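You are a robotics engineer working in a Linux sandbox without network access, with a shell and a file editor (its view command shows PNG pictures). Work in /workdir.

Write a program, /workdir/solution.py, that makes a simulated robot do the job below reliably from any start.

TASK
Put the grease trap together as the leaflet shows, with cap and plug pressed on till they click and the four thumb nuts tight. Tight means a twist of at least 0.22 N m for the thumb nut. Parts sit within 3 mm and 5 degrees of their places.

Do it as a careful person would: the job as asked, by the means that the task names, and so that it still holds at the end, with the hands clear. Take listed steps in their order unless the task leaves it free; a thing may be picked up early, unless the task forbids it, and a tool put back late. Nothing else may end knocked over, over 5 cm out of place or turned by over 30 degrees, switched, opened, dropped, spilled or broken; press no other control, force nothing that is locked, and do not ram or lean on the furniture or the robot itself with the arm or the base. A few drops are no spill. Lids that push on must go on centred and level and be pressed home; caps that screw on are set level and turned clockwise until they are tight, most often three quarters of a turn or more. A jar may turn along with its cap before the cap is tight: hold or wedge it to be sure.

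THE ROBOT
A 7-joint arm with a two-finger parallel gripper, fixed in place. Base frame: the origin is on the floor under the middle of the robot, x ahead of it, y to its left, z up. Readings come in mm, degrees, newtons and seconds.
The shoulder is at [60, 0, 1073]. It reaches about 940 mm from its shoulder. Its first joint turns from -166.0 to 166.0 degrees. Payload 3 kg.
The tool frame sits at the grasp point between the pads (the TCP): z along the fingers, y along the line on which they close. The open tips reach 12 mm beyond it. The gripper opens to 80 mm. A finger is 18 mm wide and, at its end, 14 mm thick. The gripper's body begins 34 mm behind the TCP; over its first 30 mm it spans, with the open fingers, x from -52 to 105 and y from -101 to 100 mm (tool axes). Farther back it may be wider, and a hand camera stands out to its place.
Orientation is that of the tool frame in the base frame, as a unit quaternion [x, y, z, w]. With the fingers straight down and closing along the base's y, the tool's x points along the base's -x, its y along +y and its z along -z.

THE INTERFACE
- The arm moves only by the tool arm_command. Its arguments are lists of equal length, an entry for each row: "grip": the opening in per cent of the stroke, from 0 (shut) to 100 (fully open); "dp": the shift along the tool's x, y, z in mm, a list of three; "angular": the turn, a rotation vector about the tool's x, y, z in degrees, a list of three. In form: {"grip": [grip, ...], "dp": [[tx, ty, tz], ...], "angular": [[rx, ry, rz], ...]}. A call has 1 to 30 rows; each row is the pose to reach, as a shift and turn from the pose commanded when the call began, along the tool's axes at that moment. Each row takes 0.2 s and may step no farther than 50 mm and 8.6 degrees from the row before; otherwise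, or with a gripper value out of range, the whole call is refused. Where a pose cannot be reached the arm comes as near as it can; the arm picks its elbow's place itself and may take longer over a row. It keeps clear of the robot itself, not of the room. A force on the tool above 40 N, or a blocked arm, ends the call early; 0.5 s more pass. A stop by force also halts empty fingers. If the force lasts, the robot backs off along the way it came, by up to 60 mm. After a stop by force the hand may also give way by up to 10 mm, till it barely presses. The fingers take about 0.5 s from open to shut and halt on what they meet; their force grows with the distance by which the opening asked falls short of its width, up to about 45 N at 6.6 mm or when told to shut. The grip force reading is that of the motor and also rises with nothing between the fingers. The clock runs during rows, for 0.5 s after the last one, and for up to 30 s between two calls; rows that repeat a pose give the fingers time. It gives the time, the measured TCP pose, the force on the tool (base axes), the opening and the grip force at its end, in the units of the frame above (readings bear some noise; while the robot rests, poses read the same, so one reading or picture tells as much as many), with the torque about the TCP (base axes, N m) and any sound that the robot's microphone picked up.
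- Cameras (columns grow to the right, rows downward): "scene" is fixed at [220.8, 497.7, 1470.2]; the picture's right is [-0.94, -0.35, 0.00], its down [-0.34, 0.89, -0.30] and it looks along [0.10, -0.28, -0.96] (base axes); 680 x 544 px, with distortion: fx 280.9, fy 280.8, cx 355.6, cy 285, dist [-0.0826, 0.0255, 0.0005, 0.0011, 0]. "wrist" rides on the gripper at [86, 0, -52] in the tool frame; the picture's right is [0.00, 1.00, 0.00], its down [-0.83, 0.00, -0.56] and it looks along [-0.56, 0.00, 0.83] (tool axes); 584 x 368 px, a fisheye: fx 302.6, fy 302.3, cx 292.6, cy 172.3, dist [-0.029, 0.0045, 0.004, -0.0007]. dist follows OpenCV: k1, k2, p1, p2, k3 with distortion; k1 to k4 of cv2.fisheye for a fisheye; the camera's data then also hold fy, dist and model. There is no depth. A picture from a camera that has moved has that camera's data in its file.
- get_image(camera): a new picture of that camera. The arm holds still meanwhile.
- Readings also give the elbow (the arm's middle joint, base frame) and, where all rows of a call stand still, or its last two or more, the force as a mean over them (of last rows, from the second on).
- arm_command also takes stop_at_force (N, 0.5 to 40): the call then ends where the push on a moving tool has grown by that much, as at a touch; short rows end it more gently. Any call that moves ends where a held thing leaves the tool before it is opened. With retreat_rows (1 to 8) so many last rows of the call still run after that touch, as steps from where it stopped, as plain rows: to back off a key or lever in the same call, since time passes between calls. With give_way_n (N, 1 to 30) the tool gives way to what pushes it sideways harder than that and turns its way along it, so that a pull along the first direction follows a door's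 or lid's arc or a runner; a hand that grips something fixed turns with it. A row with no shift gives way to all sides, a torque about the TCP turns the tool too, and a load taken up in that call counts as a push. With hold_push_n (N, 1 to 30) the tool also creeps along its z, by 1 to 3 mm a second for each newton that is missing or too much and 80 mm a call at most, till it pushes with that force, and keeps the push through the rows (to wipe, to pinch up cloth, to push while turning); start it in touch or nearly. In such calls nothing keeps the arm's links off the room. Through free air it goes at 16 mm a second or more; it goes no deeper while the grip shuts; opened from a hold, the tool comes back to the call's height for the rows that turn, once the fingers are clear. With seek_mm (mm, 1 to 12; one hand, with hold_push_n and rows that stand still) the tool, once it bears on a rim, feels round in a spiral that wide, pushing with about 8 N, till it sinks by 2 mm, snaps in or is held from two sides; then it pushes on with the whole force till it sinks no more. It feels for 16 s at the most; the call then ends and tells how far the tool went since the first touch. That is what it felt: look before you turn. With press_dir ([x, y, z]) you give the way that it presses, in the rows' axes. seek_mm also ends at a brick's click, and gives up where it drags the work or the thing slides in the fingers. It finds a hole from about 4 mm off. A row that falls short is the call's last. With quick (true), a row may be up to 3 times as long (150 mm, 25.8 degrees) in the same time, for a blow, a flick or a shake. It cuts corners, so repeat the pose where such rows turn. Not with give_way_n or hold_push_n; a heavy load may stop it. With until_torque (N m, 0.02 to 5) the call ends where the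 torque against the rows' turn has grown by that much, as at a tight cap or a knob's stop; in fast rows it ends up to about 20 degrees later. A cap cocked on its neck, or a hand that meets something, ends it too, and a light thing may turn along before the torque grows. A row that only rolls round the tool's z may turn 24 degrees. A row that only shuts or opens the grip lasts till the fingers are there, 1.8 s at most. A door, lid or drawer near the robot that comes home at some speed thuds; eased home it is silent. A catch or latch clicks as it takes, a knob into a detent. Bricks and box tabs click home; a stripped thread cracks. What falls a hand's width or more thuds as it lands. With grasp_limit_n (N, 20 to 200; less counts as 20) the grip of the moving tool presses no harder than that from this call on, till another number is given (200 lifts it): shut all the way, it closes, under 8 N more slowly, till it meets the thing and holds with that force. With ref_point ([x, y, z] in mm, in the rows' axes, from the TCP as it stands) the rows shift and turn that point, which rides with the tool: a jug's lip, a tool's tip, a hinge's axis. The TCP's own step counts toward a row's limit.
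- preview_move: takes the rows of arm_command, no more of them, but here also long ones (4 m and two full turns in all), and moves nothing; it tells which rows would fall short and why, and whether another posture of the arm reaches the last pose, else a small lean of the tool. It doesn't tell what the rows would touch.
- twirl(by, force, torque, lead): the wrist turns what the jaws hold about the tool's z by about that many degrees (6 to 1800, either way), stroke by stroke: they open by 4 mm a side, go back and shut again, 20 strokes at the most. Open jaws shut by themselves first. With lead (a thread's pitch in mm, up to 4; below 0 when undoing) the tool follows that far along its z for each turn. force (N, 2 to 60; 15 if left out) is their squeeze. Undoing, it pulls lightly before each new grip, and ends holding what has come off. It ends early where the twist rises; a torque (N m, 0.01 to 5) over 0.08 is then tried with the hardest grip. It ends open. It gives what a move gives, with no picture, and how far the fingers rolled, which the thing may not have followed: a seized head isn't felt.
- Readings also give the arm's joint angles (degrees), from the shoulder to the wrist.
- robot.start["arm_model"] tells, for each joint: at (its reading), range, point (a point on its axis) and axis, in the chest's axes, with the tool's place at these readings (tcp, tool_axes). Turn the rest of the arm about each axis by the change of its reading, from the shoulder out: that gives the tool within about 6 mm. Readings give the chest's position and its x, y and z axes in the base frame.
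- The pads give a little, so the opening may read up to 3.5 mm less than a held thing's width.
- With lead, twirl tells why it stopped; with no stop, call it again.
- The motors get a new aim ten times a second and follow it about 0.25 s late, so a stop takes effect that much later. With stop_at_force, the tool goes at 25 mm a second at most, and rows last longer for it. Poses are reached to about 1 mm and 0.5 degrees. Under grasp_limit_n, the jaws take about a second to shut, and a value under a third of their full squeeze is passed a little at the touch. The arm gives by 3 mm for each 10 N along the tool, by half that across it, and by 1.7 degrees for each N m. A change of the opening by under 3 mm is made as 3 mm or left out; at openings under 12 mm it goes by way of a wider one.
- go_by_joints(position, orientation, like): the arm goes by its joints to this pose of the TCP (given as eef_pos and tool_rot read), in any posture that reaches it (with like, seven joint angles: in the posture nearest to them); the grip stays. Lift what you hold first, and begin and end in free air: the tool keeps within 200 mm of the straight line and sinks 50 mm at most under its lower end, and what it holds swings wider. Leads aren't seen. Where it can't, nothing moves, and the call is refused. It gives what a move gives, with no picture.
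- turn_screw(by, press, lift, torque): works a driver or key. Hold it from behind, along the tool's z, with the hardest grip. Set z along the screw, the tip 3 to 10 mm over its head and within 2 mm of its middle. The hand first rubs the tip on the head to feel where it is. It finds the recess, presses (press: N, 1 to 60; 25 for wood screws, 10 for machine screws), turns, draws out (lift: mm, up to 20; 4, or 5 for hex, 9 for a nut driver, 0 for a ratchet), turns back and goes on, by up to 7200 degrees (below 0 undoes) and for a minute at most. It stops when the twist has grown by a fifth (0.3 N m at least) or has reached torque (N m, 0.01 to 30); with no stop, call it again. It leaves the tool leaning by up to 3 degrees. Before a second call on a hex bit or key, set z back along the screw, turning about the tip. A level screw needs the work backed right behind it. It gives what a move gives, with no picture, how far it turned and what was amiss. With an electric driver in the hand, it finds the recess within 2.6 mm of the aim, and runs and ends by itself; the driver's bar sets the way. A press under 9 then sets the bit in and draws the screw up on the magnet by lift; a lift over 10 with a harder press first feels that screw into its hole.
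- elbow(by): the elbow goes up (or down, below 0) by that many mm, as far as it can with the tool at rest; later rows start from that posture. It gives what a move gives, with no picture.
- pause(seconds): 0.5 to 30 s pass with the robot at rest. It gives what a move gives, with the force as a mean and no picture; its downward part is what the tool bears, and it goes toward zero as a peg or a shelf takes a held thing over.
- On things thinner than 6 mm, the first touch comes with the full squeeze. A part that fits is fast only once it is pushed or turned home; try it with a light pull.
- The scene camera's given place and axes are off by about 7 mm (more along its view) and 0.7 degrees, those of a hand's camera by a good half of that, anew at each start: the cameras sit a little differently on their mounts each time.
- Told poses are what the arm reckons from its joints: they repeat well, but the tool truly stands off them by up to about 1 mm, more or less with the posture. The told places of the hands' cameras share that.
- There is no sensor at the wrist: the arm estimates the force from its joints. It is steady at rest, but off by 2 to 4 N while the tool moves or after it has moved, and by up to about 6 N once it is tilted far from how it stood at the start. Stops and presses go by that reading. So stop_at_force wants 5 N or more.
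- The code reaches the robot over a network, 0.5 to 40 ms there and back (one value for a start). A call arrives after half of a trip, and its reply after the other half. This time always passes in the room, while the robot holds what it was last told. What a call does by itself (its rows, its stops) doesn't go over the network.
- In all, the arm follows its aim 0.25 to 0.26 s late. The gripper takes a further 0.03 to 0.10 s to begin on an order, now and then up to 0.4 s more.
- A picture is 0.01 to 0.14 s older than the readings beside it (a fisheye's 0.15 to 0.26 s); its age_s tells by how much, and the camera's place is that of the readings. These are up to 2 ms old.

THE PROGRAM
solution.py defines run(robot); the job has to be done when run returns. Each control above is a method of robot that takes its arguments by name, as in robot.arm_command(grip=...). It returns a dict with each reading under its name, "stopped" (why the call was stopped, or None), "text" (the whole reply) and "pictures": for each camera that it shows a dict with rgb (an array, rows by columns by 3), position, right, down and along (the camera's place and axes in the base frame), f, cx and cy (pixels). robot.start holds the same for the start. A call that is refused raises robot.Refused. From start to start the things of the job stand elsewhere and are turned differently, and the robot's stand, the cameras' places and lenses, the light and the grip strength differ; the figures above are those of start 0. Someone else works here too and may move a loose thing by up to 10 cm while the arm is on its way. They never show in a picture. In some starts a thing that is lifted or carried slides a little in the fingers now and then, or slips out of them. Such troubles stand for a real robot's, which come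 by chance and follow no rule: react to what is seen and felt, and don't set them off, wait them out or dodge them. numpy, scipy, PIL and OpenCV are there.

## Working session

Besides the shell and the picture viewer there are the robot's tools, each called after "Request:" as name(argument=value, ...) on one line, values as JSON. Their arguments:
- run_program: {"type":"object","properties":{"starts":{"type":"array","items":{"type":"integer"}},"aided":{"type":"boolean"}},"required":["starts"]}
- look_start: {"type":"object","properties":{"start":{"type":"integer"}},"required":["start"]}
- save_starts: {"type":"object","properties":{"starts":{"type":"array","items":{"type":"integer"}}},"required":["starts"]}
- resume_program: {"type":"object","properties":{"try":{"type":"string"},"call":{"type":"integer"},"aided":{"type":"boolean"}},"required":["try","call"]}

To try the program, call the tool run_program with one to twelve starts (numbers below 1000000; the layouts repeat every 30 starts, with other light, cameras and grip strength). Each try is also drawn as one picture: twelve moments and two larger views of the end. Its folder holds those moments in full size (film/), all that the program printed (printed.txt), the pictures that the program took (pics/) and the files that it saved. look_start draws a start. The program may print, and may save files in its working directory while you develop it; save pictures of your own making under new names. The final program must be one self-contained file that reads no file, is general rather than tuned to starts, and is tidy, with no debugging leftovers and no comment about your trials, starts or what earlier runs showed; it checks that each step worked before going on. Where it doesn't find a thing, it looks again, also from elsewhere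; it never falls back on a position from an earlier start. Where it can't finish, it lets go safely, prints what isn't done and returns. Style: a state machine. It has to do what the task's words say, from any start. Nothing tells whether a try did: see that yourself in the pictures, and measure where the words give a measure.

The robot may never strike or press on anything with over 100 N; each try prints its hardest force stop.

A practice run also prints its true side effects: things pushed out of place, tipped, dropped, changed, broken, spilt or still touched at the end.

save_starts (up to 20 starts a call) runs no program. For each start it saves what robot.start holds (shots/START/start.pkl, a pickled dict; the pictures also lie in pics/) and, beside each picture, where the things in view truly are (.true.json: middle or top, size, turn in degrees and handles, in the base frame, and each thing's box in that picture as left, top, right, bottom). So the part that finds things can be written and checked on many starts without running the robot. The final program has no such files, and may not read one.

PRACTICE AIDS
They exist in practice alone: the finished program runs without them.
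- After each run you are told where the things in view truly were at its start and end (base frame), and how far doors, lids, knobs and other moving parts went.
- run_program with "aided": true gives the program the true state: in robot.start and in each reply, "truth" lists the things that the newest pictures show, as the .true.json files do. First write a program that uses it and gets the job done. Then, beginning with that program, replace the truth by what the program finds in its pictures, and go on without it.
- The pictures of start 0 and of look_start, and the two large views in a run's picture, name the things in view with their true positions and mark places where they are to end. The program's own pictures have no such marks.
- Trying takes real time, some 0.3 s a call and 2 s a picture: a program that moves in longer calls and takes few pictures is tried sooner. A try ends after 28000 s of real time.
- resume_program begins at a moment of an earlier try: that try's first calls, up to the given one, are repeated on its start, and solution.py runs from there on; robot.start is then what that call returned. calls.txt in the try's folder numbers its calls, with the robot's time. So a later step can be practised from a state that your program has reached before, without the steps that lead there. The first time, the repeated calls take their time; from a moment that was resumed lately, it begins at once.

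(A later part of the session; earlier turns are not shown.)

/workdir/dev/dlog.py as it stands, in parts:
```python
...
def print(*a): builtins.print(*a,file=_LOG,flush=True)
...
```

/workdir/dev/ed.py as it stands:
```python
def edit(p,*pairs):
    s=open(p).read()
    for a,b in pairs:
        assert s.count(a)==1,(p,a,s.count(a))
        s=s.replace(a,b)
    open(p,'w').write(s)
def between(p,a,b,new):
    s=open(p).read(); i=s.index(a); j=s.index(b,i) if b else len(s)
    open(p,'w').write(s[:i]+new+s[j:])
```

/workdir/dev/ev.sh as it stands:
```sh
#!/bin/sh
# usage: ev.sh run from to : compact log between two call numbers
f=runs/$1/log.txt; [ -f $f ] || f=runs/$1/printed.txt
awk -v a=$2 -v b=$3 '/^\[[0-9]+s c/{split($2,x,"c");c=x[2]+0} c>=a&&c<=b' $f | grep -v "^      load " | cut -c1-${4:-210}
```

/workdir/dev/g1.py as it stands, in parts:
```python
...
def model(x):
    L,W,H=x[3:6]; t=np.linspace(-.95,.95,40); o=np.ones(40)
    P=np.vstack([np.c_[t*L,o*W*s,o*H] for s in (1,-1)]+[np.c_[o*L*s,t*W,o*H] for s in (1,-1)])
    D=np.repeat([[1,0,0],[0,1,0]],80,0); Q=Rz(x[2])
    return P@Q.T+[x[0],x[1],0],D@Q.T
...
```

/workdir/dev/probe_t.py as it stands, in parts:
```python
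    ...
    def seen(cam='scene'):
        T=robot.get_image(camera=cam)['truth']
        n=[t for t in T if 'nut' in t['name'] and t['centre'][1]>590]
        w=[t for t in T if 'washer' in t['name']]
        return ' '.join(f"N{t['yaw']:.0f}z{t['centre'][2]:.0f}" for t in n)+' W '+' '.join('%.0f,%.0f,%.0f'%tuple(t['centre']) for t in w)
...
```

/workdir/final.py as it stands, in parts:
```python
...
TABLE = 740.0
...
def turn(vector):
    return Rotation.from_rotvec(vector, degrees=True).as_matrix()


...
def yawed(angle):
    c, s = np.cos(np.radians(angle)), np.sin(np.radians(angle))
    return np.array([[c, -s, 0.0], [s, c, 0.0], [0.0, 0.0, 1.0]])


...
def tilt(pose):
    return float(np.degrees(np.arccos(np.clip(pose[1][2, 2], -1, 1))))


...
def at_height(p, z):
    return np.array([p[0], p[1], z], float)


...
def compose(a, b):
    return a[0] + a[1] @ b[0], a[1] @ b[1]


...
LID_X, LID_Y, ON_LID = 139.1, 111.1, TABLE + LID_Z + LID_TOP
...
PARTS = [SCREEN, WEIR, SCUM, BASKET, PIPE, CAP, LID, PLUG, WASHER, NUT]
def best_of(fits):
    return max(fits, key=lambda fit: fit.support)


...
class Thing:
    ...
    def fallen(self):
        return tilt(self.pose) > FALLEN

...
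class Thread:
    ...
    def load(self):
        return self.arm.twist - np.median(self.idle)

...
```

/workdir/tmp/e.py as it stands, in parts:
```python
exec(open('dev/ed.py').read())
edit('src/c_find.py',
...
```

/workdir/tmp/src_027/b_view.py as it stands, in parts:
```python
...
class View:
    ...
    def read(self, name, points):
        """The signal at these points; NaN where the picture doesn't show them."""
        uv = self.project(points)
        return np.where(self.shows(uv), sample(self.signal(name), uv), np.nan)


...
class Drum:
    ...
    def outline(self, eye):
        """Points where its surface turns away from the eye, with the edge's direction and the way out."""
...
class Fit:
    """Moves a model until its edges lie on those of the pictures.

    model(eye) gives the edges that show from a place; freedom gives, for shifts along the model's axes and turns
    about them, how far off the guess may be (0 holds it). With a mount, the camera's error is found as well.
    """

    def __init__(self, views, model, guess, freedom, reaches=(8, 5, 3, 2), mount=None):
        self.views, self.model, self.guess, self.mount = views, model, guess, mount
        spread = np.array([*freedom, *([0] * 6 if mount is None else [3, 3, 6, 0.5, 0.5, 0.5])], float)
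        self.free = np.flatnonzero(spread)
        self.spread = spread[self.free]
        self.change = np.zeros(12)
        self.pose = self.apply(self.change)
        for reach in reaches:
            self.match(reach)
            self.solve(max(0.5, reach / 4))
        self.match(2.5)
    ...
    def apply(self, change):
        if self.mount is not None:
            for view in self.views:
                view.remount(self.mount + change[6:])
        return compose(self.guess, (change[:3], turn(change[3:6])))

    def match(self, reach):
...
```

View /workdir/tmp/a.png

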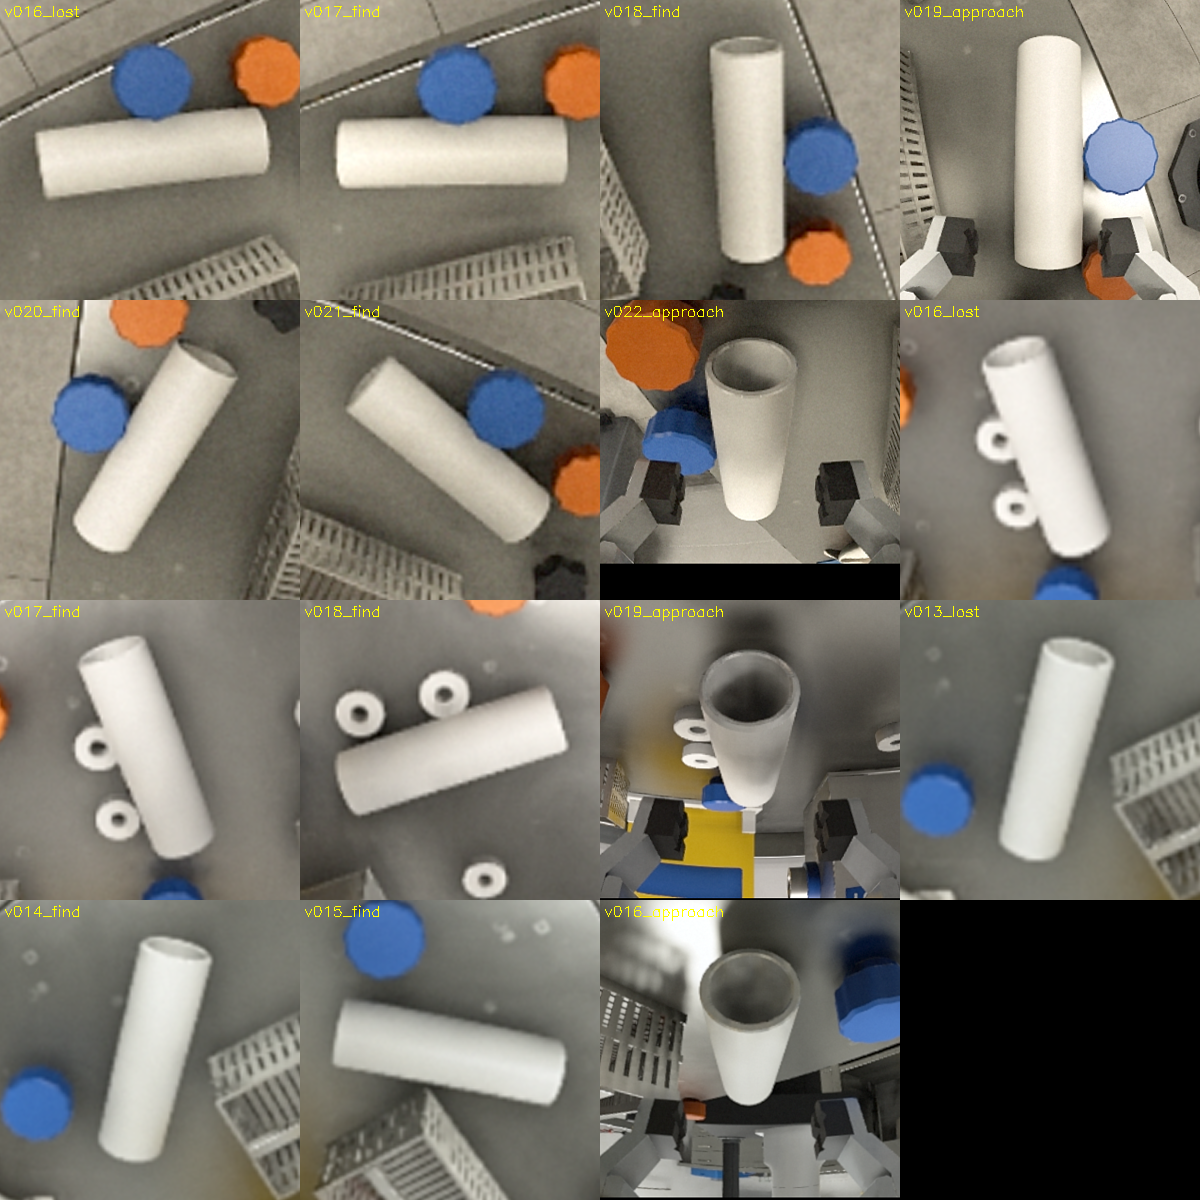

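```bash
cd /workdir && for s in 119 122 135; do echo "== $s cap"; awk '/lost cap/{p=1} p' runs/032_start$s/log.txt | grep -E "lost cap|truth pipe cap|approach cap|>>" | uniq | cut -c1-200 | head -9; done; for s in 119 120 122 145 147; do echo "== $s plug"; awk '/lost plug/{p=1} p' runs/032_start$s/log.txt | grep -E "lost plug|truth .*plug|approach plug|>>" | uniq | cut -c1-200 | head -14; done
```

```text
== 119 cap
[376s c158 478r] lost cap at [700.4  -9.9 974. ] local [112.1  -5.7 234. ]
      truth pipe cap [635.0, -115.0, 753.0] tilt 180 local [217.4 -70.7  13. ]
[402s c173 529r] approach cap at [ 631.5 -113.5  764.4] tilt 165 pitch 6 roll -6 off 0 slant 0 swerve 0 aside True spin 110 room -6
      truth pipe cap [635.0, -115.0, 753.0] tilt 180 local [217.4 -70.7  13. ]
[434s c181 558r] approach cap at [ 644.4 -123.8  738.8] tilt 49 pitch 18 roll 6 off 0 slant 0 swerve 0 aside True spin -30 room -18
      truth pipe cap [635.0, -115.0, 753.0] tilt 180 local [217.4 -70.7  13. ]
[464s c188 625r] approach cap at [ 638.1 -119.4  733.2] tilt 19 pitch 0 roll 0 off 0 slant 0 swerve 0 aside False spin 69 room -4
      truth pipe cap [635.0, -115.0, 753.0] tilt 180 local [217.4 -70.7  13. ]
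[506s c197 696r] approach cap at [ 634.3 -113.8  765.8] tilt 176 pitch 10 roll 0 off 0 slant 0 swerve 0 aside True spin 30 room -6
== 122 cap
[220s c95 301r] lost cap at [495.6 551.7 972.6] local [109.1  -9.2 232.6]
      truth pipe cap [539.0, 527.0, 753.0] tilt 0 local [157.3   3.9  13. ]
[243s c107 346r] approach cap at [539.7 525.8 740. ] tilt 0 pitch 24 roll 0 off 0 slant 0 swerve 0 aside False spin 90 room -12
      truth pipe cap [539.0, 527.0, 753.0] tilt 0 local [157.3   3.9  13. ]
[273s c114 383r] approach cap at [539.7 526.  740. ] tilt 0 pitch 24 roll 0 off 0 slant 0 swerve 0 aside False spin 90 room -12
      truth pipe cap [539.0, 527.0, 753.0] tilt 0 local [157.3   3.9  13. ]
[313s c128 430r] approach cap at [540.1 526.2 740. ] tilt 0 pitch -16 roll 0 off 0 slant 0 swerve 0 aside False spin -90 room -17
      truth pipe cap [539.0, 527.0, 753.0] tilt 0 local [157.3   3.9  13. ]
[350s c136 499r] approach cap at [539.9 526.  740. ] tilt 0 pitch -32 roll 0 off 0 slant 0 swerve 0 aside False spin -90 room -17
== 135 cap
[322s c132 383r] lost cap at [596.1 457.7 971.6] local [153.4  -6.7 231.6]
      truth pipe cap [607.0, 423.0, 753.0] tilt 180 local [185.9 -23.1  13. ]
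[344s c144 430r] approach cap at [606.5 426.1 730.3] tilt 7 pitch 0 roll 0 off 0 slant 0 swerve 0 aside False spin 90 room -16
      truth pipe cap [607.0, 423.0, 753.0] tilt 180 local [185.9 -23.1  13. ]
[373s c151 462r] approach cap at [605.3 422.2 764. ] tilt 172 pitch 10 roll -6 off 0 slant 0 swerve 0 aside True spin 110 room -10
      truth pipe cap [607.0, 423.0, 753.0] tilt 180 local [185.9 -23.1  13. ]
[412s c164 525r] approach cap at [605.7 422.4 765.8] tilt 177 pitch 10 roll -6 off 0 slant 0 swerve 0 aside True spin 111 room -10
      truth pipe cap [607.0, 423.0, 753.0] tilt 180 local [185.9 -23.1  13. ]
[448s c176 586r] approach cap at [607.4 425.4 730.4] tilt 8 pitch -12 roll 0 off 0 slant 0 swerve 0 aside False spin -60 room -16
== 119 plug
[1364s c514 1885r] lost plug at [ 503.9 -175.1  970.6] local [ 277.9 -201.6  230.6]
      truth sampling plug [526.0, -198.0, 752.0] tilt 180 local [ 300.7 -179.5   12. ]
[1382s c528 1906r] approach plug at [ 526.9 -196.3  735.4] tilt 8 pitch 0 roll 0 off 0 slant 0 swerve 0 aside False spin 10 room 9
      truth sampling plug [526.0, -198.0, 752.0] tilt 180 local [ 300.7 -179.5   12. ]
      truth held [ 0.9  0.7 17.7] 180 sampling plug
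      truth sampling plug [637.0, 490.0, 752.0] tilt 180 local [-387.6  -70.7   12. ]
      truth sampling plug [637.0, 490.0, 752.0] tilt 180 local [-387.6  -70.4   12. ]
[1446s c552 1957r] approach plug at [638.3 491.9 732.5] tilt 6 pitch 0 roll 0 off 0 slant 0 swerve 0 aside False spin 10 room 12
      truth sampling plug [637.0, 490.0, 752.0] tilt 180 local [-387.6  -70.4   12. ]
      truth held [ 0.   0.6 18.9] 180 sampling plug
      >> 1484.4 [635.  489.2 826. ] [ 0.6  0.2 -0.3] open 0.0 ['stopped in row 18: the held thing left the tool; the commanded pose is now the measured one']
[1484s c563 1987r] lost plug at [635.  489.2 826. ] local [-386.8  -72.4   86. ]
      truth sampling plug [635.0, 492.0, 752.0] tilt 180 local [-389.6  -72.4   12. ]
[1497s c572 2003r] approach plug at [634.1 495.2 733.3] tilt 9 pitch 0 roll 0 off 0 slant 0 swerve 0 aside False spin 10 room 12
== 120 plug
[395s c181 493r] lost plug at [594.8 584.5 970.9] local [-78.5  41.3 230.9]
      truth sampling plug [653.0, 493.0, 752.0] tilt 0 local [-52.  146.5  12. ]
[465s c224 643r] approach plug at [653.5 492.5 740. ] tilt 0 pitch 4 roll 0 off 0 slant 0 swerve 0 aside False spin 100 room -10
      truth sampling plug [653.0, 493.0, 752.0] tilt 0 local [-52.  146.5  12. ]
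[493s c231 693r] approach plug at [653.3 492.9 740. ] tilt 0 pitch 4 roll 0 off 0 slant 0 swerve 0 aside False spin 100 room -10
      truth sampling plug [653.0, 493.0, 752.0] tilt 0 local [-52.  146.5  12. ]
[524s c238 762r] approach plug at [653.6 492.6 740. ] tilt 0 pitch -4 roll 0 off 0 slant 0 swerve 0 aside False spin -90 room -16
      truth sampling plug [653.0, 493.0, 752.0] tilt 0 local [-52.  146.5  12. ]
[570s c252 825r] approach plug at [656.7 491.4 771.6] tilt 165 pitch -2 roll 0 off 0 slant 0 swerve 0 aside True spin -70 room -17
      truth sampling plug [653.0, 493.0, 752.0] tilt 0 local [-52.  146.5  12. ]
[689s c303 1019r] approach plug at [653.7 492.4 740. ] tilt 0 pitch 4 roll 0 off 0 slant 0 swerve 0 aside False spin 50 room -18
      truth sampling plug [653.0, 493.0, 752.0] tilt 0 local [-52.  146.5  12. ]
[717s c310 1061r] approach plug at [653.5 492.7 740. ] tilt 0 pitch 4 roll 0 off 0 slant 0 swerve 0 aside False spin 100 room -10
      truth sampling plug [653.0, 493.0, 752.0] tilt 0 local [-52.  146.5  12. ]
== 122 plug
[1262s c466 1840r] lost plug at [537.6 509.1 976.6] local [168.9  -9.7 236.6]
      truth sampling plug [526.0, 474.0, 759.0] tilt 90 local [185.5 -42.8  19. ]
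[1273s c474 1855r] approach plug at [531.5 461.8 758.9] tilt 89 pitch 6 roll -6 off 0 slant 0 swerve 0 aside True spin 71 room -8
      truth sampling plug [526.0, 474.0, 759.0] tilt 90 local [185.5 -42.8  19. ]
[1293s c481 1874r] approach plug at [531.  462.  758.3] tilt 90 pitch 6 roll -6 off 0 slant 0 swerve 0 aside True spin 71 room -8
      truth sampling plug [526.0, 474.0, 759.0] tilt 90 local [185.5 -42.8  19. ]
[1321s c489 1898r] approach plug at [531.7 461.  760.1] tilt 93 pitch 2 roll 6 off 0 slant 0 swerve 0 aside True spin -110 room -17
      truth sampling plug [526.0, 474.0, 759.0] tilt 90 local [185.5 -42.8  19. ]
[1357s c500 1927r] approach plug at [531.8 461.9 759.2] tilt 90 pitch -34 roll 6 off 0 slant 0 swerve 0 aside True spin -108 room -14
      truth sampling plug [526.0, 474.0, 759.0] tilt 90 local [185.5 -42.8  19. ]
[1424s c530 1995r] approach plug at [531.3 462.4 757.9] tilt 88 pitch 10 roll -6 off 0 slant 1 swerve 0 aside True spin 70 room -8
      truth sampling plug [526.0, 474.0, 759.0] tilt 90 local [185.5 -42.8  19. ]
[1450s c539 2021r] approach plug at [531.  462.  758.8] tilt 89 pitch 6 roll -6 off 0 slant 0 swerve 0 aside True spin 70 room -8
      truth sampling plug [526.0, 474.0, 759.0] tilt 90 local [185.5 -42.8  19. ]
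== 145 plug
[991s c443 1272r] lost plug at [728.  -22.6 970.8] local [299.  383.9 230.8]
      truth sampling plug [781.0, -3.0, 757.0] tilt 160 local [250. 412.  17.]
[1003s c452 1303r] approach plug at [787.6  -3.6 740.4] tilt 18 pitch 8 roll 0 off 0 slant 0 swerve 0 aside False spin 10 room 12
      truth sampling plug [781.0, -3.0, 757.0] tilt 160 local [250. 412.  17.]
      truth held [ 1.7 -0.6 18.8] 162 sampling plug
      truth sampling plug [235.0, 647.0, 752.0] tilt 180 local [ 101.9 -423.9   12. ]
      truth sampling plug [235.0, 647.0, 752.0] tilt 180 local [ 105.3 -424.6   12. ]
[1069s c476 1384r] approach plug at [232.9 648.  734.2] tilt 8 pitch 8 roll 0 off 0 slant 0 swerve 0 aside False spin 10 room 12
      truth sampling plug [235.0, 647.0, 752.0] tilt 180 local [ 105.3 -424.6   12. ]
      truth held [ 0.1  0.  17.9] 180 sampling plug
      >> 1122.2 [682.8 519.3 933.7] [-0.9 -0.5  4. ] open 0.0 ['stopped in row 2: the force on the tool passed its limit at 50 N (the readings are from after the stop); the commanded pose is now the m
      truth sampling plug [684.0, 520.0, 909.0] tilt 180 local [-88.6   0.3 169. ]
[1129s c504 1499r] approach plug at [683.2 519.9 890.6] tilt 2 pitch 8 roll 0 off 0 slant 0 swerve 0 aside False spin 10 room 12
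      truth sampling plug [684.0, 520.0, 909.0] tilt 180 local [-88.6   0.3 169. ]
== 147 plug
[472s c203 566r] lost plug at [392.8 267.6 970.6] local [ 238.8 -232.8  230.6]
      truth sampling plug [197.0, 102.0, 58.0] tilt 0 local [ 216.9 -488.3 -682. ]
      >> 1004.6 [400.7 727.9 937.4] [ -2.1 -10.2   2.6] open 34.2 ['the tool went since the first touch: [0.0, 0.0, 0.0]', 'stopped in row 5: it sank and bears again, or is held from two sides; the co
```

```bash
cd /workdir && sh dev/ev.sh 032_start119 173 198 200 | grep -v noted; echo; sh dev/ev.sh 032_start120 224 232 200 | grep -v noted;  echo; sh dev/ev.sh 032_start122 474 482 200 | grep -v noted; echo; sh dev/ev.sh 032_start135 144 165 200 | grep -v noted
```

```text
[402s c173 529r] approach cap at [ 631.5 -113.5  764.4] tilt 165 pitch 6 roll -6 off 0 slant 0 swerve 0 aside True spin 110 room -6
    look v052_approach [ 635.9 -114.4  809.3] spin 110 err [0.1 0.2 0.2] q3 -1.1
      truth pipe cap [635.0, -115.0, 753.0] tilt 180 local [217.4 -70.7  13. ]
      fit_part approach [ 631.6 -116.8  765.5] tilt 165 [-1.3 -3.1 -0.9 -0.8 -0.  -3. ] sup 0.18 shown 1.00
      view sup 0.18
[420s c176 541r] back_off cap 
[423s c177 544r] find cap 
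    look v053_find [ 612.1  -47.7 1039.8] spin -67 err [-0.   0.3 -0.2] q3 -10.8
      truth pipe cap [635.0, -115.0, 753.0] tilt 180 local [217.4 -70.7  13. ]
    look v054_find [ 576.9 -152.8 1040. ] spin 50 err [0.5 0.4 0. ] q3 -14.5
      truth pipe cap [635.0, -115.0, 753.0] tilt 180 local [217.4 -70.7  13. ]
      fit_part confirm [ 633.8 -115.2  740. ] tilt 0 [-0.8 -0.9  0.   0.   0.  -2.2] sup 0.45 shown 1.00
      fit_part confirm [ 635.9 -117.2  731.5] tilt 7 [ 1.6 -2.4 -8.5 -6.2 -2.4  0.6] sup 0.71 shown 1.00
      fit_fallen confirm [ 644.4 -123.8  738.8] tilt 49 [ 0.2 -0.8 -0.2 -4.3 -1.6  0.9] sup 0.75 shown 1.00
[434s c181 558r] approach cap at [ 644.4 -123.8  738.8] tilt 49 pitch 18 roll 6 off 0 slant 0 swerve 0 aside True spin -30 room -18
[448s c183 565r] back_off cap 
[450s c184 567r] find cap 
    look v055_find [ 677.4 -171.9 1040.9] spin 139 err [1.7 4.1 0.9] q3 -3.4
      truth pipe cap [635.0, -115.0, 753.0] tilt 180 local [217.4 -70.7  13. ]
    look v056_find [ 587.3  -67.2 1039.4] spin -34 err [ 2.6  4.  -0.6] q3 -8.8
      truth pipe cap [635.0, -115.0, 753.0] tilt 180 local [217.4 -70.7  13. ]
      fit_part confirm [ 633.9 -114.9  740. ] tilt 0 [-2.   1.5  0.   0.   0.  -6.9] sup 0.43 shown 1.00
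      fit_part confirm [ 638.1 -119.4  733.2] tilt 19 [  4.6  -4.   -6.8 -11.7 -14.4  -4.5] sup 0.76 shown 1.00
      fit_fallen confirm [ 639.7 -121.4  736.4] tilt 28 [ 1.5  0.1 -0.  -0.2 -5.   1.2] sup 0.74 shown 1.00
[464s c188 625r] approach cap at [ 638.1 -119.4  733.2] tilt 19 pitch 0 roll 0 off 0 slant 0 swerve 0 aside False spin 69 room -4
    look v057_approach [ 631.2 -113.1  810.4] spin 69 err [-0.7 -0.6 -0.3] q3 -6.1
      truth pipe cap [635.0, -115.0, 753.0] tilt 180 local [217.4 -70.7  13. ]
      fit_part approach [ 639.5 -116.7  733.1] tilt 21 [ 0.9  2.9  0.3  3.1 -4.  -7.1] sup 0.37 shown 1.00
      view sup 0.37
[491s c191 642r] back_off cap 
[494s c192 643r] find cap 
    look v058_find [ 706.  -126.4 1039.4] spin 179 err [ 2.   3.8 -0.6] q3 5.7
      truth pipe cap [635.0, -115.0, 753.0] tilt 180 local [217.4 -70.7  13. ]
    look v059_find [ 568.9  -98.5 1040.7] spin -1 err [2.1 4.  0.7] q3 -4.4
      truth pipe cap [635.0, -115.0, 753.0] tilt 180 local [217.4 -70.7  13. ]
      fit_part confirm [ 633.6 -114.8  740. ] tilt 0 [-3.5  1.2  0.   0.   0.  -1.3] sup 0.48 shown 1.00
      fit_part confirm [ 638.8 -116.3  732.2] tilt 16 [  4.7  -2.7  -7.8  -8.  -13.4   1.8] sup 0.75 shown 1.00
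      fit_fallen confirm [ 634.3 -113.8  765.8] tilt 176 [ 0.2  0.  -0.4  1.8 -2.6 -3.1] sup 0.73 shown 1.00
[506s c197 696r] approach cap at [ 634.3 -113.8  765.8] tilt 176 pitch 10 roll 0 off 0 slant 0 swerve 0 aside True spin 30 room -6
    look v060_approach [ 634.1 -115.3  805.5] spin 30 err [-0.9 -0.3  0.1] q3 -1.7
      truth pipe cap [635.0, -115.0, 753.0] tilt 180 local [217.4 -70.7  13. ]
      fit_part approach [ 636.3 -113.5  763. ] tilt 176 [-1.1  1.6  2.9 -3.7  1.5  0.8] sup 0.45 shown 1.00
      view sup 0.45

[465s c224 643r] approach plug at [653.5 492.5 740. ] tilt 0 pitch 4 roll 0 off 0 slant 0 swerve 0 aside False spin 100 room -10
[484s c226 655r] back_off plug 
[487s c227 657r] find plug 
    look v062_find [ 646.3  423.3 1040.1] spin 49 err [-0.7  0.5  0.1] q3 -12.0
      truth sampling plug [653.0, 493.0, 752.0] tilt 0 local [-52.  146.5  12. ]
    look v063_find [ 682.5  457.9 1040.2] spin 138 err [-0.8  1.1  0.2] q3 3.9
      truth sampling plug [653.0, 493.0, 752.0] tilt 0 local [-52.  146.5  12. ]
      fit_part confirm [653.3 492.9 740. ] tilt 0 [-0.1  0.4  0.   0.   0.   6.3] sup 0.63 shown 1.00
      fit_part confirm [649.9 494.6 740.5] tilt 12 [-2.4  2.9  0.5  9.1  7.1  7. ] sup 0.66 shown 1.00
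      fit_fallen confirm [637.7 496.9 751.6] tilt 81 [ 0.9  0.3  0.   2.1 -1.4  2.3] sup 0.63 shown 1.00
[493s c231 693r] approach plug at [653.3 492.9 740. ] tilt 0 pitch 4 roll 0 off 0 slant 0 swerve 0 aside False spin 100 room -10

[1273s c474 1855r] approach plug at [531.5 461.8 758.9] tilt 89 pitch 6 roll -6 off 0 slant 0 swerve 0 aside True spin 71 room -8
[1285s c476 1863r] back_off plug 
[1287s c477 1865r] find plug 
    look v146_find [ 525.7  402.3 1040.1] spin 50 err [-1.1 -0.   0.1] q3 -9.3
      truth sampling plug [526.0, 474.0, 759.0] tilt 90 local [185.5 -42.8  19. ]
    look v147_find [ 595.1  473.5 1040.2] spin 139 err [-1.2  0.8  0.2] q3 1.5
      truth sampling plug [526.0, 474.0, 759.0] tilt 90 local [185.5 -42.8  19. ]
      fit_part confirm [524.6 474.4 740. ] tilt 0 [-1.   2.5  0.   0.   0.  -4.8] sup 0.44 shown 1.00
      fit_part confirm [520.7 476.3 742. ] tilt 11 [-3.3  2.7  2.  -1.  10.6 -6. ] sup 0.62 shown 1.00
      fit_fallen confirm [531.  462.  758.3] tilt 90 [ 0.2 -0.   0.  -0.3  0.7  7.5] sup 0.92 shown 1.00
[1293s c481 1874r] approach plug at [531.  462.  758.3] tilt 90 pitch 6 roll -6 off 0 slant 0 swerve 0 aside True spin 71 room -8

[344s c144 430r] approach cap at [606.5 426.1 730.3] tilt 7 pitch 0 roll 0 off 0 slant 0 swerve 0 aside False spin 90 room -16
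[364s c146 441r] back_off cap 
[366s c147 444r] find cap 
    look v037_find [ 598.5  356.4 1040.1] spin 49 err [1.  1.4 0.1] q3 5.0
      truth pipe cap [607.0, 423.0, 753.0] tilt 180 local [185.9 -23.1  13. ]
    look v038_find [ 677.4  416.6 1039.1] spin 139 err [ 1.8  0.8 -0.9] q3 17.7
      truth pipe cap [607.0, 423.0, 753.0] tilt 180 local [185.9 -23.1  13. ]
      fit_part confirm [605.  424.3 740. ] tilt 0 [ 4.8 -0.5  0.   0.   0.  -4.5] sup 0.50 shown 1.00
      fit_part confirm [605.8 427.6 729.2] tilt 10 [  0.6   3.3 -10.8   9.8   0.4  -3.9] sup 0.73 shown 1.00
      fit_fallen confirm [605.3 422.2 764. ] tilt 172 [-0.2  0.6  0.2  2.1  0.2  3.8] sup 0.73 shown 1.00
[373s c151 462r] approach cap at [605.3 422.2 764. ] tilt 172 pitch 10 roll -6 off 0 slant 0 swerve 0 aside True spin 110 room -10
    look v039_approach [605.3 424.4 809.4] spin 110 err [-0.3 -0.1 -0.2] q3 16.3
      truth pipe cap [607.0, 423.0, 753.0] tilt 180 local [185.9 -23.1  13. ]
      fit_part approach [605.6 423.4 765.6] tilt 177 [ 0.1 -1.5 -1.5 -6.1  2.5 -3.3] sup 0.69 shown 1.00
      view sup 0.69
[389s c154 479r] take cap 
[392s c155 482r] back_off cap 
[395s c156 485r] find cap 
    look v040_find [ 537.4  417.  1040. ] spin -33 err [0.5 2.8 0. ] q3 0.1
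      truth pipe cap [607.0, 423.0, 753.0] tilt 180 local [185.9 -23.1  13. ]
    look v041_find [ 661.3  466.5 1040.4] spin 180 err [-0.2 -0.1  0.4] q3 2.7
      truth pipe cap [607.0, 423.0, 753.0] tilt 180 local [185.9 -23.1  13. ]
      fit_part confirm [603.9 422.2 740. ] tilt 0 [-2.3 -1.5  0.   0.   0.  -2.7] sup 0.53 shown 1.00
      fit_part confirm [601.  419.5 737.1] tilt 12 [-2.8 -2.8 -2.9 -8.3  9.2 -2.4] sup 0.68 shown 1.00
      fit_fallen confirm [605.7 422.4 765.8] tilt 177 [ 0.1  0.   0.1  0.2 -0.5  0.1] sup 0.71 shown 1.00
[412s c164 525r] approach cap at [605.7 422.4 765.8] tilt 177 pitch 10 roll -6 off 0 slant 0 swerve 0 aside True spin 111 room -10
    look v042_approach [606. 423. 810.] spin 111 err [-0.3 -0.2  0.4] q3 -1.5
      truth pipe cap [607.0, 423.0, 753.0] tilt 180 local [185.9 -23.1  13. ]
      fit_part approach [606.2 423.  766.5] tilt 178 [-0.7  0.4 -0.6  0.2  1.2  0.6] sup 0.72 shown 1.00
      view sup 0.72
```

```bash
cd /workdir && cat > dev/fallen_set.py <<'E'
import pickle,glob,sys,numpy as np,collections
# collects (far, far, close) views of caps, plugs, nuts and washers that were astray, with the true tilt
N={'cap':'pipe cap','plug':'sampling plug','thumb nut':'thumb nut','washer':'washer','dip pipe':'dip pipe'}
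out=[]; seen=collections.Counter()
for r in sorted(glob.glob('/workdir/runs/0[2-9]*_start*')):
    fs=sorted(glob.glob(r+'/v*.pkl')); 
    for k,f in enumerate(fs):
        if 'approach' not in f or k<2 or 'find' not in fs[k-1] or 'find' not in fs[k-2]: continue
        d=pickle.load(open(f,'rb'))
        if d['kind'] not in N or d['kind'] not in d.get('astray',[]) or not d['truth']: continue
        T=[t for t in d['truth'] if N[d['kind']] in t['name'] and np.hypot(*(np.array(t['centre'])-d['p'])[:2])<(90 if d['kind']=='dip pipe' else 45)]
        if not T: continue
        t=min(T,key=lambda t:np.hypot(*(np.array(t['centre'])-d['p'])[:2]))
        key=(r,t['name'],tuple(np.round(np.array(t['centre'])/6)),round(t['tilt']/10)); seen[key]+=1
        if seen[key]>2: continue
        out.append((d['kind'],t['centre'],t['tilt'],fs[k-2:k+1]))
pickle.dump(out,open('/workdir/tmp/fallen.pk','wb'))
for k in N: print(k,sorted((o[2],o[1][2]) for o in out if o[0]==k and o[2]>3),sum(o[0]==k and o[2]<=3 for o in out))
E
python3 dev/fallen_set.py
```

```text
cap [(54, 758.0), (180, 753.0), (180, 753.0), (180, 753.0), (180, 753.0), (180, 753.0), (180, 753.0), (180, 753.0), (180, 753.0), (180, 753.0), (180, 753.0), (180, 753.0), (180, 753.0)] 10
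plug [(90, 759.0), (90, 759.0), (90, 759.0), (90, 759.0), (90, 759.0), (90, 759.0), (160, 757.0), (180, 752.0), (180, 752.0), (180, 752.0), (180, 752.0)] 9
thumb nut [] 6
washer [(20, 749.0), (20, 749.0), (179, 902.0), (179, 902.0), (180, 744.0), (180, 902.0), (180, 902.0), (180, 902.0), (180, 902.0), (180, 902.0), (180, 902.0)] 35
dip pipe [(83, 765.0), (86, 762.0), (86, 762.0), (89, 759.0), (90, 757.0), (90, 757.0), (90, 757.0), (90, 757.0), (90, 758.0), (90, 758.0), (90, 758.0), (90, 758.0), (90, 758.0), (90, 758.0), (90, 758.0), (90, 758.0), (90, 758.0), (90, 758.0), (90, 758.0), (90, 758.0), (90, 758.0), (90, 758.0), (90, 758.0), (90, 758.0), (90, 758.0), (90, 758.0), (90, 758.0), (90, 758.0), (90, 758.0), (90, 758.0), (90, 758.0), (90, 758.0), (94, 762.0), (180, 799.0)] 7
```

```bash
cd /workdir && cp -r src tmp/src_032 && cat > /tmp/e1.py <<'E'
exec(open('dev/ed.py').read())
edit('src/b_view.py',
('''    model(eye) gives the edges that show from a place; freedom gives, for shifts along the model's axes and turns
    about them, how far off the guess may be (0 holds it). With a mount, the camera's error is found as well.
    """

    def __init__(self, views, model, guess, freedom, reaches=(8, 5, 3, 2), mount=None):
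        self.views, self.model, self.guess, self.mount = views, model, guess, mount
''','''    model(eye) gives the edges that show from a place; freedom gives, for shifts along the axes (the model's, unless
    others are given) and turns about them, how far off the guess may be (0 holds it). With a mount, the camera's
    error is found as well.
    """

    def __init__(self, views, model, guess, freedom, reaches=(8, 5, 3, 2), mount=None, axes=None):
        self.views, self.model, self.guess, self.mount = views, model, guess, mount
        self.axes = guess[1] if axes is None else axes
'''),
('''        return compose(self.guess, (change[:3], turn(change[3:6])))
''','''        return self.guess[0] + self.axes @ change[:3], turn(self.axes @ change[3:6]) @ self.guess[1]
'''))
E
python3 /tmp/e1.py && cat > dev/fallen_ev.py <<'E'
exec(open('dev/vlib.py').read())
K={k.name:k for k in PARTS}
def rest(kind,views,middle,z,angle):
    fits=[]
    for way in ((0,180/kind.lobes) if angle in(0,180) else range(0,360,45)):
        axes=yawed(way)@turn([0,angle,0])@yawed(180/kind.lobes)
        guess=at_height(middle-axes[:,2]*kind.height/2,z-(kind.body@axes[2]).min()),axes
        fits.append(Fit(views,kind.outline(guess),guess,(5,5,0,0,0,15),(8,4,2.5),axes=np.eye(3)))
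    return best_of(fits)
for name,c,tl,fs in pickle.load(open('tmp/fallen.pk','rb')):
    kind=K[name]
    if not kind.lobes: continue
    V=[load(f) for f in fs]; c=np.array(c)+[2,-1,0]; z=ON_LID if c[2]>ON_LID else TABLE
    if 780<c[2]<ON_LID+8: continue
    s=''
    for views in (V[:2],V):
        F=[rest(kind,views,c,z,a) for a in (0,54,90,180)]
        s+='  '+' '.join('%.2f'%f.support for f in F)+' -> %3d'%tilt(best_of(F).pose)
    print(name,tl,fs[2].split('/')[-2][4:],fs[2].split('/')[-1][:4],s)
E
python3 dev/fallen_ev.py
```

```text
cap 0 start142 v052   0.92 0.76 0.66 0.59 ->   0  0.94 0.63 0.53 0.54 ->   0
plug 0 start132 v054   0.83 0.72 0.69 0.58 ->   0  0.86 0.58 0.51 0.48 ->   0
plug 90 start142 v065   0.54 0.56 0.95 0.39 ->  89  0.42 0.56 0.87 0.32 ->  89
plug 90 start142 v069   0.55 0.55 0.90 0.38 ->  89  0.28 0.47 0.77 0.25 ->  89
plug 0 start142 v073   0.77 0.65 0.67 0.59 ->   0  0.90 0.52 0.48 0.52 ->   0
plug 90 start144 v053   0.54 0.54 0.90 0.45 ->  89  0.33 0.43 0.85 0.37 ->  89
plug 90 start144 v057   0.54 0.61 0.82 0.43 ->  89  0.31 0.54 0.63 0.30 ->  89
plug 0 start144 v061   0.93 0.74 0.70 0.61 ->   0  0.96 0.64 0.55 0.53 ->   0
plug 0 start116 v103   0.89 0.68 0.67 0.64 ->   0  0.94 0.60 0.53 0.52 ->   0
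thumb nut 0 start116 v133   0.92 0.66 0.43 0.49 ->   0  0.91 0.38 0.36 0.26 ->   0
cap 180 start119 v052   0.35 0.45 0.43 0.64 -> 179  0.27 0.33 0.27 0.47 -> 180
cap 180 start119 v057   0.42 0.46 0.43 0.65 -> 180  0.28 0.30 0.24 0.53 -> 180
plug 180 start119 v177   0.71 0.62 0.66 0.79 -> 179  0.54 0.47 0.49 0.84 -> 179
plug 180 start119 v182   0.55 0.54 0.60 0.86 -> 180  0.46 0.41 0.44 0.88 -> 180
plug 180 start119 v187   0.55 0.61 0.55 0.83 -> 179  0.43 0.42 0.44 0.83 -> 180
thumb nut 0 start119 v234   0.97 0.69 0.37 0.41 ->   0  0.78 0.50 0.31 0.30 ->   0
cap 0 start122 v036   0.94 0.79 0.66 0.70 ->   0  0.63 0.56 0.45 0.48 ->   0
cap 0 start122 v117   0.85 0.67 0.66 0.52 ->   0  0.59 0.46 0.44 0.34 ->   0
plug 90 start122 v152   0.54 0.68 0.95 0.26 ->  89  0.35 0.53 0.68 0.27 ->  89
plug 90 start122 v164   0.50 0.67 0.89 0.34 ->  89  0.31 0.54 0.83 0.26 ->  89
thumb nut 0 start122 v257   0.98 0.68 0.36 0.42 ->   0  0.89 0.57 0.33 0.34 ->   0
cap 0 start123 v136   0.91 0.72 0.71 0.55 ->   0  0.91 0.62 0.54 0.54 ->   0
cap 180 start126 v032   0.55 0.57 0.54 0.86 -> 179  0.42 0.43 0.39 0.85 -> 180
cap 180 start126 v042   0.54 0.53 0.52 0.91 -> 180  0.43 0.43 0.40 0.84 -> 180
cap 180 start126 v047   0.52 0.51 0.52 0.95 -> 180  0.41 0.39 0.42 0.89 -> 179
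plug 0 start126 v086   0.90 0.69 0.64 0.60 ->   0  0.89 0.52 0.48 0.47 ->   0
plug 0 start126 v092   0.99 0.49 0.54 0.45 ->   0  0.99 0.44 0.43 0.44 ->   0
cap 0 start135 v031   0.92 0.73 0.64 0.55 ->   0  0.94 0.64 0.48 0.28 ->   0
cap 180 start135 v039   0.49 0.50 0.57 0.70 -> 180  0.38 0.39 0.39 0.71 -> 180
cap 180 start135 v042   0.54 0.47 0.46 0.71 -> 180  0.36 0.38 0.34 0.70 -> 180
cap 54 start136 v032   0.82 0.92 0.59 0.49 ->  53  0.60 0.76 0.54 0.35 ->  53
cap 0 start136 v036   0.85 0.71 0.64 0.56 ->   0  0.89 0.62 0.51 0.48 ->   0
cap 0 start136 v041   0.88 0.71 0.66 0.56 ->   0  0.92 0.61 0.55 0.49 ->   0
plug 0 start136 v076   0.98 0.47 0.52 0.42 ->   0  0.99 0.42 0.41 0.39 ->   0
cap 0 start145 v057   0.97 0.76 0.70 0.59 ->   0  0.94 0.64 0.55 0.55 ->   0
cap 180 start145 v061   0.57 0.56 0.51 0.86 -> 180  0.39 0.42 0.36 0.77 -> 179
cap 180 start145 v066   0.54 0.59 0.53 0.86 -> 180  0.39 0.40 0.43 0.82 -> 179
plug 0 start145 v097   0.90 0.76 0.68 0.59 ->   0  0.90 0.57 0.51 0.53 ->   0
plug 160 start145 v101   0.81 0.74 0.67 0.51 ->   0  0.68 0.57 0.59 0.49 ->   0
plug 180 start145 v106   0.53 0.56 0.58 0.85 -> 180  0.48 0.41 0.46 0.85 -> 180
thumb nut 0 start145 v162   0.96 0.70 0.41 0.44 ->   0  0.80 0.48 0.30 0.33 ->   0
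cap 0 start147 v028   0.82 0.67 0.62 0.53 ->   0  0.80 0.55 0.49 0.30 ->   0
cap 0 start147 v033   0.87 0.70 0.64 0.59 ->   0  0.91 0.60 0.49 0.49 ->   0
thumb nut 0 start147 v136   0.88 0.43 0.28 0.22 ->   0  0.83 0.36 0.29 0.18 ->   0
cap 180 start148 v041   0.58 0.53 0.54 0.85 -> 180  0.42 0.41 0.38 0.82 -> 180
cap 180 start148 v046   0.58 0.53 0.54 0.86 -> 180  0.44 0.44 0.38 0.74 -> 180
cap 180 start148 v050   0.55 0.54 0.59 0.89 -> 180  0.44 0.41 0.45 0.82 -> 179
plug 0 start148 v082   0.95 0.43 0.46 0.46 ->   0  0.96 0.45 0.39 0.41 ->   0
thumb nut 0 start148 v109   0.93 0.73 0.40 0.42 ->   0  0.84 0.46 0.29 0.25 ->   0
```

```bash
cd /workdir && grep -E "approach dip|set_down dip|truth dip|>>|take dip" runs/032_start140/log.txt | uniq | cut -c1-175 | head -60; echo; grep -E "approach dip|set_down dip|truth dip|>>" runs/032_start116/log.txt | uniq | cut -c1-175 | head -20
```

```text
[80s c45 159r] approach dip pipe at [622.7 158.2 740. ] tilt 0 pitch 0 roll 0 off 0 slant 0 swerve 0 aside False spin 10 room 12
[94s c48 169r] take dip pipe 
      truth dip pipe [541.0, 214.0, 758.0] tilt 90 local [ 276.6 -217.7   18. ]
[117s c62 204r] approach dip pipe at [566.5 161.8 758. ] tilt 90 pitch -42 roll -6 off 0 slant 0 swerve 0 aside True spin 85 room -6
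      truth dip pipe [541.0, 214.0, 758.0] tilt 90 local [ 276.6 -217.7   18. ]
[131s c65 211r] take dip pipe 
      truth dip pipe [541.0, 214.0, 758.0] tilt 90 local [ 276.6 -217.7   18. ]
[152s c74 229r] approach dip pipe at [566.6 161.5 758. ] tilt 90 pitch 6 roll 0 off 0 slant 0 swerve 0 aside True spin -93 room -2
      truth dip pipe [541.0, 214.0, 758.0] tilt 90 local [ 276.6 -217.7   18. ]
[168s c77 237r] take dip pipe 
[180s c81 246r] set_down dip pipe held [-99.2   0.   11.5] open 34.7 F [ 1.   0.  -1.3]
      truth dip pipe [559.0, 201.0, 758.0] tilt 90 local [ 298.6 -214.1   18. ]
      truth dip pipe [559.0, 201.0, 758.0] tilt 90 local [ 298.6 -213.6   18. ]
[219s c96 292r] approach dip pipe at [521.9 154.6 758. ] tilt 90 pitch 2 roll 0 off 0 slant 0 swerve 0 aside True spin 27 room 2
      truth dip pipe [559.0, 201.0, 758.0] tilt 90 local [ 298.6 -213.6   18. ]
[233s c99 301r] take dip pipe 
[244s c103 311r] set_down dip pipe held [100.9   0.   -2.4] open 34.2 F [ 1.6  0.1 -0.8]
      >> 257.0 [623.6 158.2 825.5] [1.9 1.3 1.5] open 48.0 ['heard: thud']
      truth dip pipe [607.0, 152.0, 758.0] tilt 90 local [ 367.2 -214.2   18. ]
      truth dip pipe [607.0, 152.0, 758.0] tilt 90 local [ 367.4 -214.3   18. ]
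[289s c124 371r] approach dip pipe at [554.  125.1 758. ] tilt 90 pitch -2 roll -6 off 0 slant 0 swerve 0 aside True spin 191 room 5
      truth dip pipe [607.0, 152.0, 758.0] tilt 90 local [ 367.4 -214.3   18. ]
[304s c127 381r] take dip pipe 
[315s c131 391r] set_down dip pipe held [-99.2  -0.2  -3.8] open 34.4 F [-0.5  0.2 -1.1]
      >> 329.5 [623.1 157.4 828.1] [-1.4  0.8  1.1] open 48.4 ['heard: thud']
      truth dip pipe [621.0, 167.0, 758.0] tilt 90 local [ 366.6 -193.8   18. ]
      truth dip pipe [621.0, 167.0, 758.0] tilt 90 local [ 366.7 -193.3   18. ]
[358s c150 456r] approach dip pipe at [572.4 134.3 758. ] tilt 90 pitch -6 roll 0 off 0 slant 0 swerve 0 aside True spin 196 room 2
      truth dip pipe [621.0, 167.0, 758.0] tilt 90 local [ 366.7 -193.3   18. ]
[390s c159 481r] approach dip pipe at [572.5 134.3 758. ] tilt 90 pitch 6 roll 0 off 0 slant 0 swerve 0 aside True spin 16 room 2
      truth dip pipe [621.0, 167.0, 758.0] tilt 90 local [ 366.7 -193.3   18. ]
[403s c162 490r] take dip pipe 
[414s c166 502r] set_down dip pipe held [ 99.    0.1 -10.3] open 34.9 F [ 0.8  0.4 -0.2]
      truth dip pipe [578.0, 199.0, 758.0] tilt 90 local [ 313.7 -201.2   18. ]
      truth dip pipe [578.0, 199.0, 758.0] tilt 90 local [ 313.5 -201.8   18. ]
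[456s c184 567r] approach dip pipe at [525.8 171.7 758. ] tilt 90 pitch 6 roll 0 off 0 slant 0 swerve 0 aside True spin 7 room 2
      truth dip pipe [578.0, 199.0, 758.0] tilt 90 local [ 313.5 -201.8   18. ]
[474s c190 579r] take dip pipe 
[486s c194 590r] set_down dip pipe held [100.   -0.  -10.1] open 34.9 F [ 1.9  0.1 -2.3]
      truth dip pipe [593.0, 147.0, 758.0] tilt 90 local [ 361.  -227.9   18. ]
      truth dip pipe [593.0, 147.0, 758.0] tilt 90 local [ 361.2 -227.5   18. ]
[532s c215 652r] approach dip pipe at [539.7 120.5 758. ] tilt 90 pitch -2 roll 0 off 0 slant 0 swerve 0 aside True spin 190 room 5
      truth dip pipe [593.0, 147.0, 758.0] tilt 90 local [ 361.2 -227.5   18. ]
[548s c218 662r] take dip pipe 
[559s c222 672r] set_down dip pipe held [-100.1    0.1   -3.3] open 34.2 F [ 2.5  0.7 -2.3]
      truth dip pipe [623.0, 160.0, 758.0] tilt 90 local [ 373.1 -197.1   18. ]
      truth dip pipe [623.0, 160.0, 758.0] tilt 90 local [ 372.9 -197.    18. ]
[599s c238 734r] approach dip pipe at [575.2 125.4 758. ] tilt 90 pitch -2 roll -6 off 0 slant 0 swerve 0 aside True spin 198 room 5
      truth dip pipe [623.0, 160.0, 758.0] tilt 90 local [ 372.9 -197.    18. ]
[615s c241 743r] take dip pipe 
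[626s c245 751r] set_down dip pipe held [-100.5   -0.6   -3.3] open 34.7 F [ 2.6  0.3 -2.6]
      >> 628.6 [645.5 175.3 961. ] [ 1.  -1.8  0.3] open 34.7 ['out of reach, approached as far as the arm can: row 8 (row 8: joint 2, 7 at its end (1 is at the shoulder); sho
      >> 631.0 [645.4 176.  961. ] [ 1.  -1.9  0.9] open 47.7 ['out of reach, approached as far as the arm can: row 1 (row 1: joint 2, 7 at its end (1 is at the shoulder); sho
      >> 631.7 [644.6 178.  961. ] [ 0.6 -1.9  0. ] open 47.7 ['out of reach, approached as far as the arm can: row 1 (row 1: joint 2, 7 at its end (1 is at the shoulder); sho
      truth dip pipe [546.0, 323.0, 758.0] tilt 90 local [ 203.1 -136.5   18. ]
      truth dip pipe [546.0, 323.0, 758.0] tilt 90 local [ 203.2 -136.4   18. ]
[666s c262 812r] approach dip pipe at [547.2 264.9 758. ] tilt 90 pitch 10 roll -6 off 0 slant 1 swerve 0 aside True spin 55 room 2
      truth dip pipe [546.0, 323.0, 758.0] tilt 90 local [ 203.2 -136.4   18. ]
[680s c265 821r] take dip pipe 
[692s c269 833r] set_down dip pipe held [ 98.1  -0.1 -17.2] open 34.9 F [ 1.5  0.5 -0.8]

[81s c45 171r] approach dip pipe at [549.6 115.7 740. ] tilt 0 pitch 0 roll 0 off 0 slant 0 swerve 0 aside False spin 10 room 12
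      >> 106.0 [ 549.4  115.9 1030.2] [-0.5 -0.2  1.9] open 44.3 ['heard: thud']
      truth dip pipe [468.0, 115.0, 758.0] tilt 90 local [ 375.5 -223.2   18. ]
[122s c65 213r] approach dip pipe at [409.7 109.5 758. ] tilt 90 pitch 18 roll -6 off 0 slant 0 swerve 0 aside True spin 171 room 1
      truth dip pipe [468.0, 115.0, 758.0] tilt 90 local [ 375.5 -223.2   18. ]
[164s c81 242r] approach dip pipe at [409.9 109.5 758. ] tilt 90 pitch 2 roll 0 off 0 slant 0 swerve 0 aside True spin 170 room 0
      truth dip pipe [468.0, 115.0, 758.0] tilt 90 local [ 375.5 -223.2   18. ]
[191s c88 260r] set_down dip pipe held [-99.8   0.4   4.8] open 34.2 F [ 0.9  0.5 -0.2]
      >> 205.4 [549.8 115.4 834.3] [ 1.1 -2.3  0.7] open 48.2 ['heard: thud']
      truth dip pipe [547.0, 115.0, 758.0] tilt 90 local [ 429.7 -165.8   18. ]
      truth dip pipe [547.0, 115.0, 758.0] tilt 90 local [ 430.1 -165.3   18. ]
[234s c107 309r] approach dip pipe at [493.7  90.5 758. ] tilt 90 pitch 10 roll -6 off 0 slant 0 swerve 0 aside True spin 190 room 7
      truth dip pipe [547.0, 115.0, 758.0] tilt 90 local [ 430.1 -165.3   18. ]
[261s c114 329r] set_down dip pipe held [-98.    0.   18.1] open 34.6 F [ 0.4 -0.7  0.2]
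      >> 263.9 [570.2 125.3 963.5] [ 2.6 -2.8 -1.6] open 34.6 ['out of reach, approached as far as the arm can: row 10 (row 10: joint 2, 7 at its end (1 is at the shoulder); s
      >> 265.5 [569.6 126.2 963.3] [ 2.2 -2.4 -1.2] open 47.5 ['heard: thud']
      >> 266.3 [568.9 127.1 963.3] [ 2.3 -2.9 -1. ] open 47.5 ['out of reach, approached as far as the arm can: row 1 (row 1: joint 2, 7 at its end (1 is at the shoulder); sho
      >> 267.0 [567.8 129.  964.4] [ 2.2 -3.6 -1. ] open 47.5 ['out of reach, approached as far as the arm can: row 1 (row 1: joint 2, 7 at its end (1 is at the shoulder); sho
      truth dip pipe [404.0, -888.0, 18.0] tilt 90 local [1061.7 -957.4 -722. ]
      truth dip pipe [404.0, -888.0, 18.0] tilt 90 local [1062.1 -956.9 -722. ]
```

```bash
cd /workdir && python3 - <<'E'
import pickle,glob
d=pickle.load(open(glob.glob('shots/*/start.pkl')[0],'rb'))
for j in d['arm_model']['joints'] if 'joints' in d['arm_model'] else [d['arm_model']]: print(j)
E
grep -h "out of reach" runs/032_start116/log.txt | head -2; ls dev; grep -n "joint" runs/032_start116/calls.txt | head -3
```

```text
{'at': [5.98, -37.32, 1.15, 147.98, 0.74, 69.32, 6.63], 'range': [[-164.0, 164.0], [-99.0, 99.0], [-164.0, 164.0], [6.0, 174.0], [-164.0, 164.0], [-33.0, 179.0], [-209.0, 119.0]], 'point': [[60.0, 0.0, 0.0], [60.0, 0.0, 0.0], [-130.5, -20.0, 251.3], [-65.5, -11.5, 301.3], [320.2, 34.5, 243.0], [320.2, 34.5, 243.0], [407.7, 44.6, 136.0]], 'axis': [[0.0, 0.0, 1.0], [-0.1042, 0.9946, 0.0], [-0.603, -0.0632, 0.7953], [-0.1201, 0.9927, -0.0122], [0.9294, 0.1081, -0.3528], [-0.1156, 0.9933, -0.0001], [0.0003, -0.0001, -1.0]], 'slides': [False, False, False, False, False, False, False], 'tcp': [407.7, 44.6, 36.0], 'tool_axes': [[-1.0, -0.0001, -0.0003], [-0.0001, 1.0, -0.0001],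 [0.0003, -0.0001, -1.0]]}
      >> 263.9 [570.2 125.3 963.5] [ 2.6 -2.8 -1.6] open 34.6 ['out of reach, approached as far as the arm can: row 10 (row 10: joint 2, 7 at its end (1 is at the shoulder); short by 2.0 mm and 8.0 degrees)']
      >> 266.3 [568.9 127.1 963.3] [ 2.3 -2.9 -1. ] open 47.5 ['out of reach, approached as far as the arm can: row 1 (row 1: joint 2, 7 at its end (1 is at the shoulder); short by 1.0 mm and 8.0 degrees)', 'heard: thud']
c1.py
crop.py
dlib.py
dlog.py
drum.py
e1.py
e2.py
e3.py
e4.py
e5.py
e6.py
e7.py
ed.py
ev.sh
f1.py
f2.py
f3.py
f4.py
fallen_ev.py
fallen_set.py
g1.py
g2.py
g3.py
g4.py
g5.py
g6.py
g7.py
g8.py
k.py
k2.py
l1.py
lint.py
mk.sh
n1.py
n2.py
n3.py
n4.py
n5.py
n6.py
p1.py
p2.py
p3.py
p4.py
p5.py
p6.py
p7.py
p8.py
probe_s.py
probe_t.py
show.py
t1.py
tl.py
tr.py
vlib.py
w1.py
w2.py
w3.py
wy.py
wz.py
x1.py
x10.py
x2.py
x3.py
x4.py
x5.py
x6.py
x7.py
x8.py
xlib.py
7:7 11.3 s go_by_joints
14:14 19.2 s go_by_joints
23:23 31.3 s go_by_joints
```

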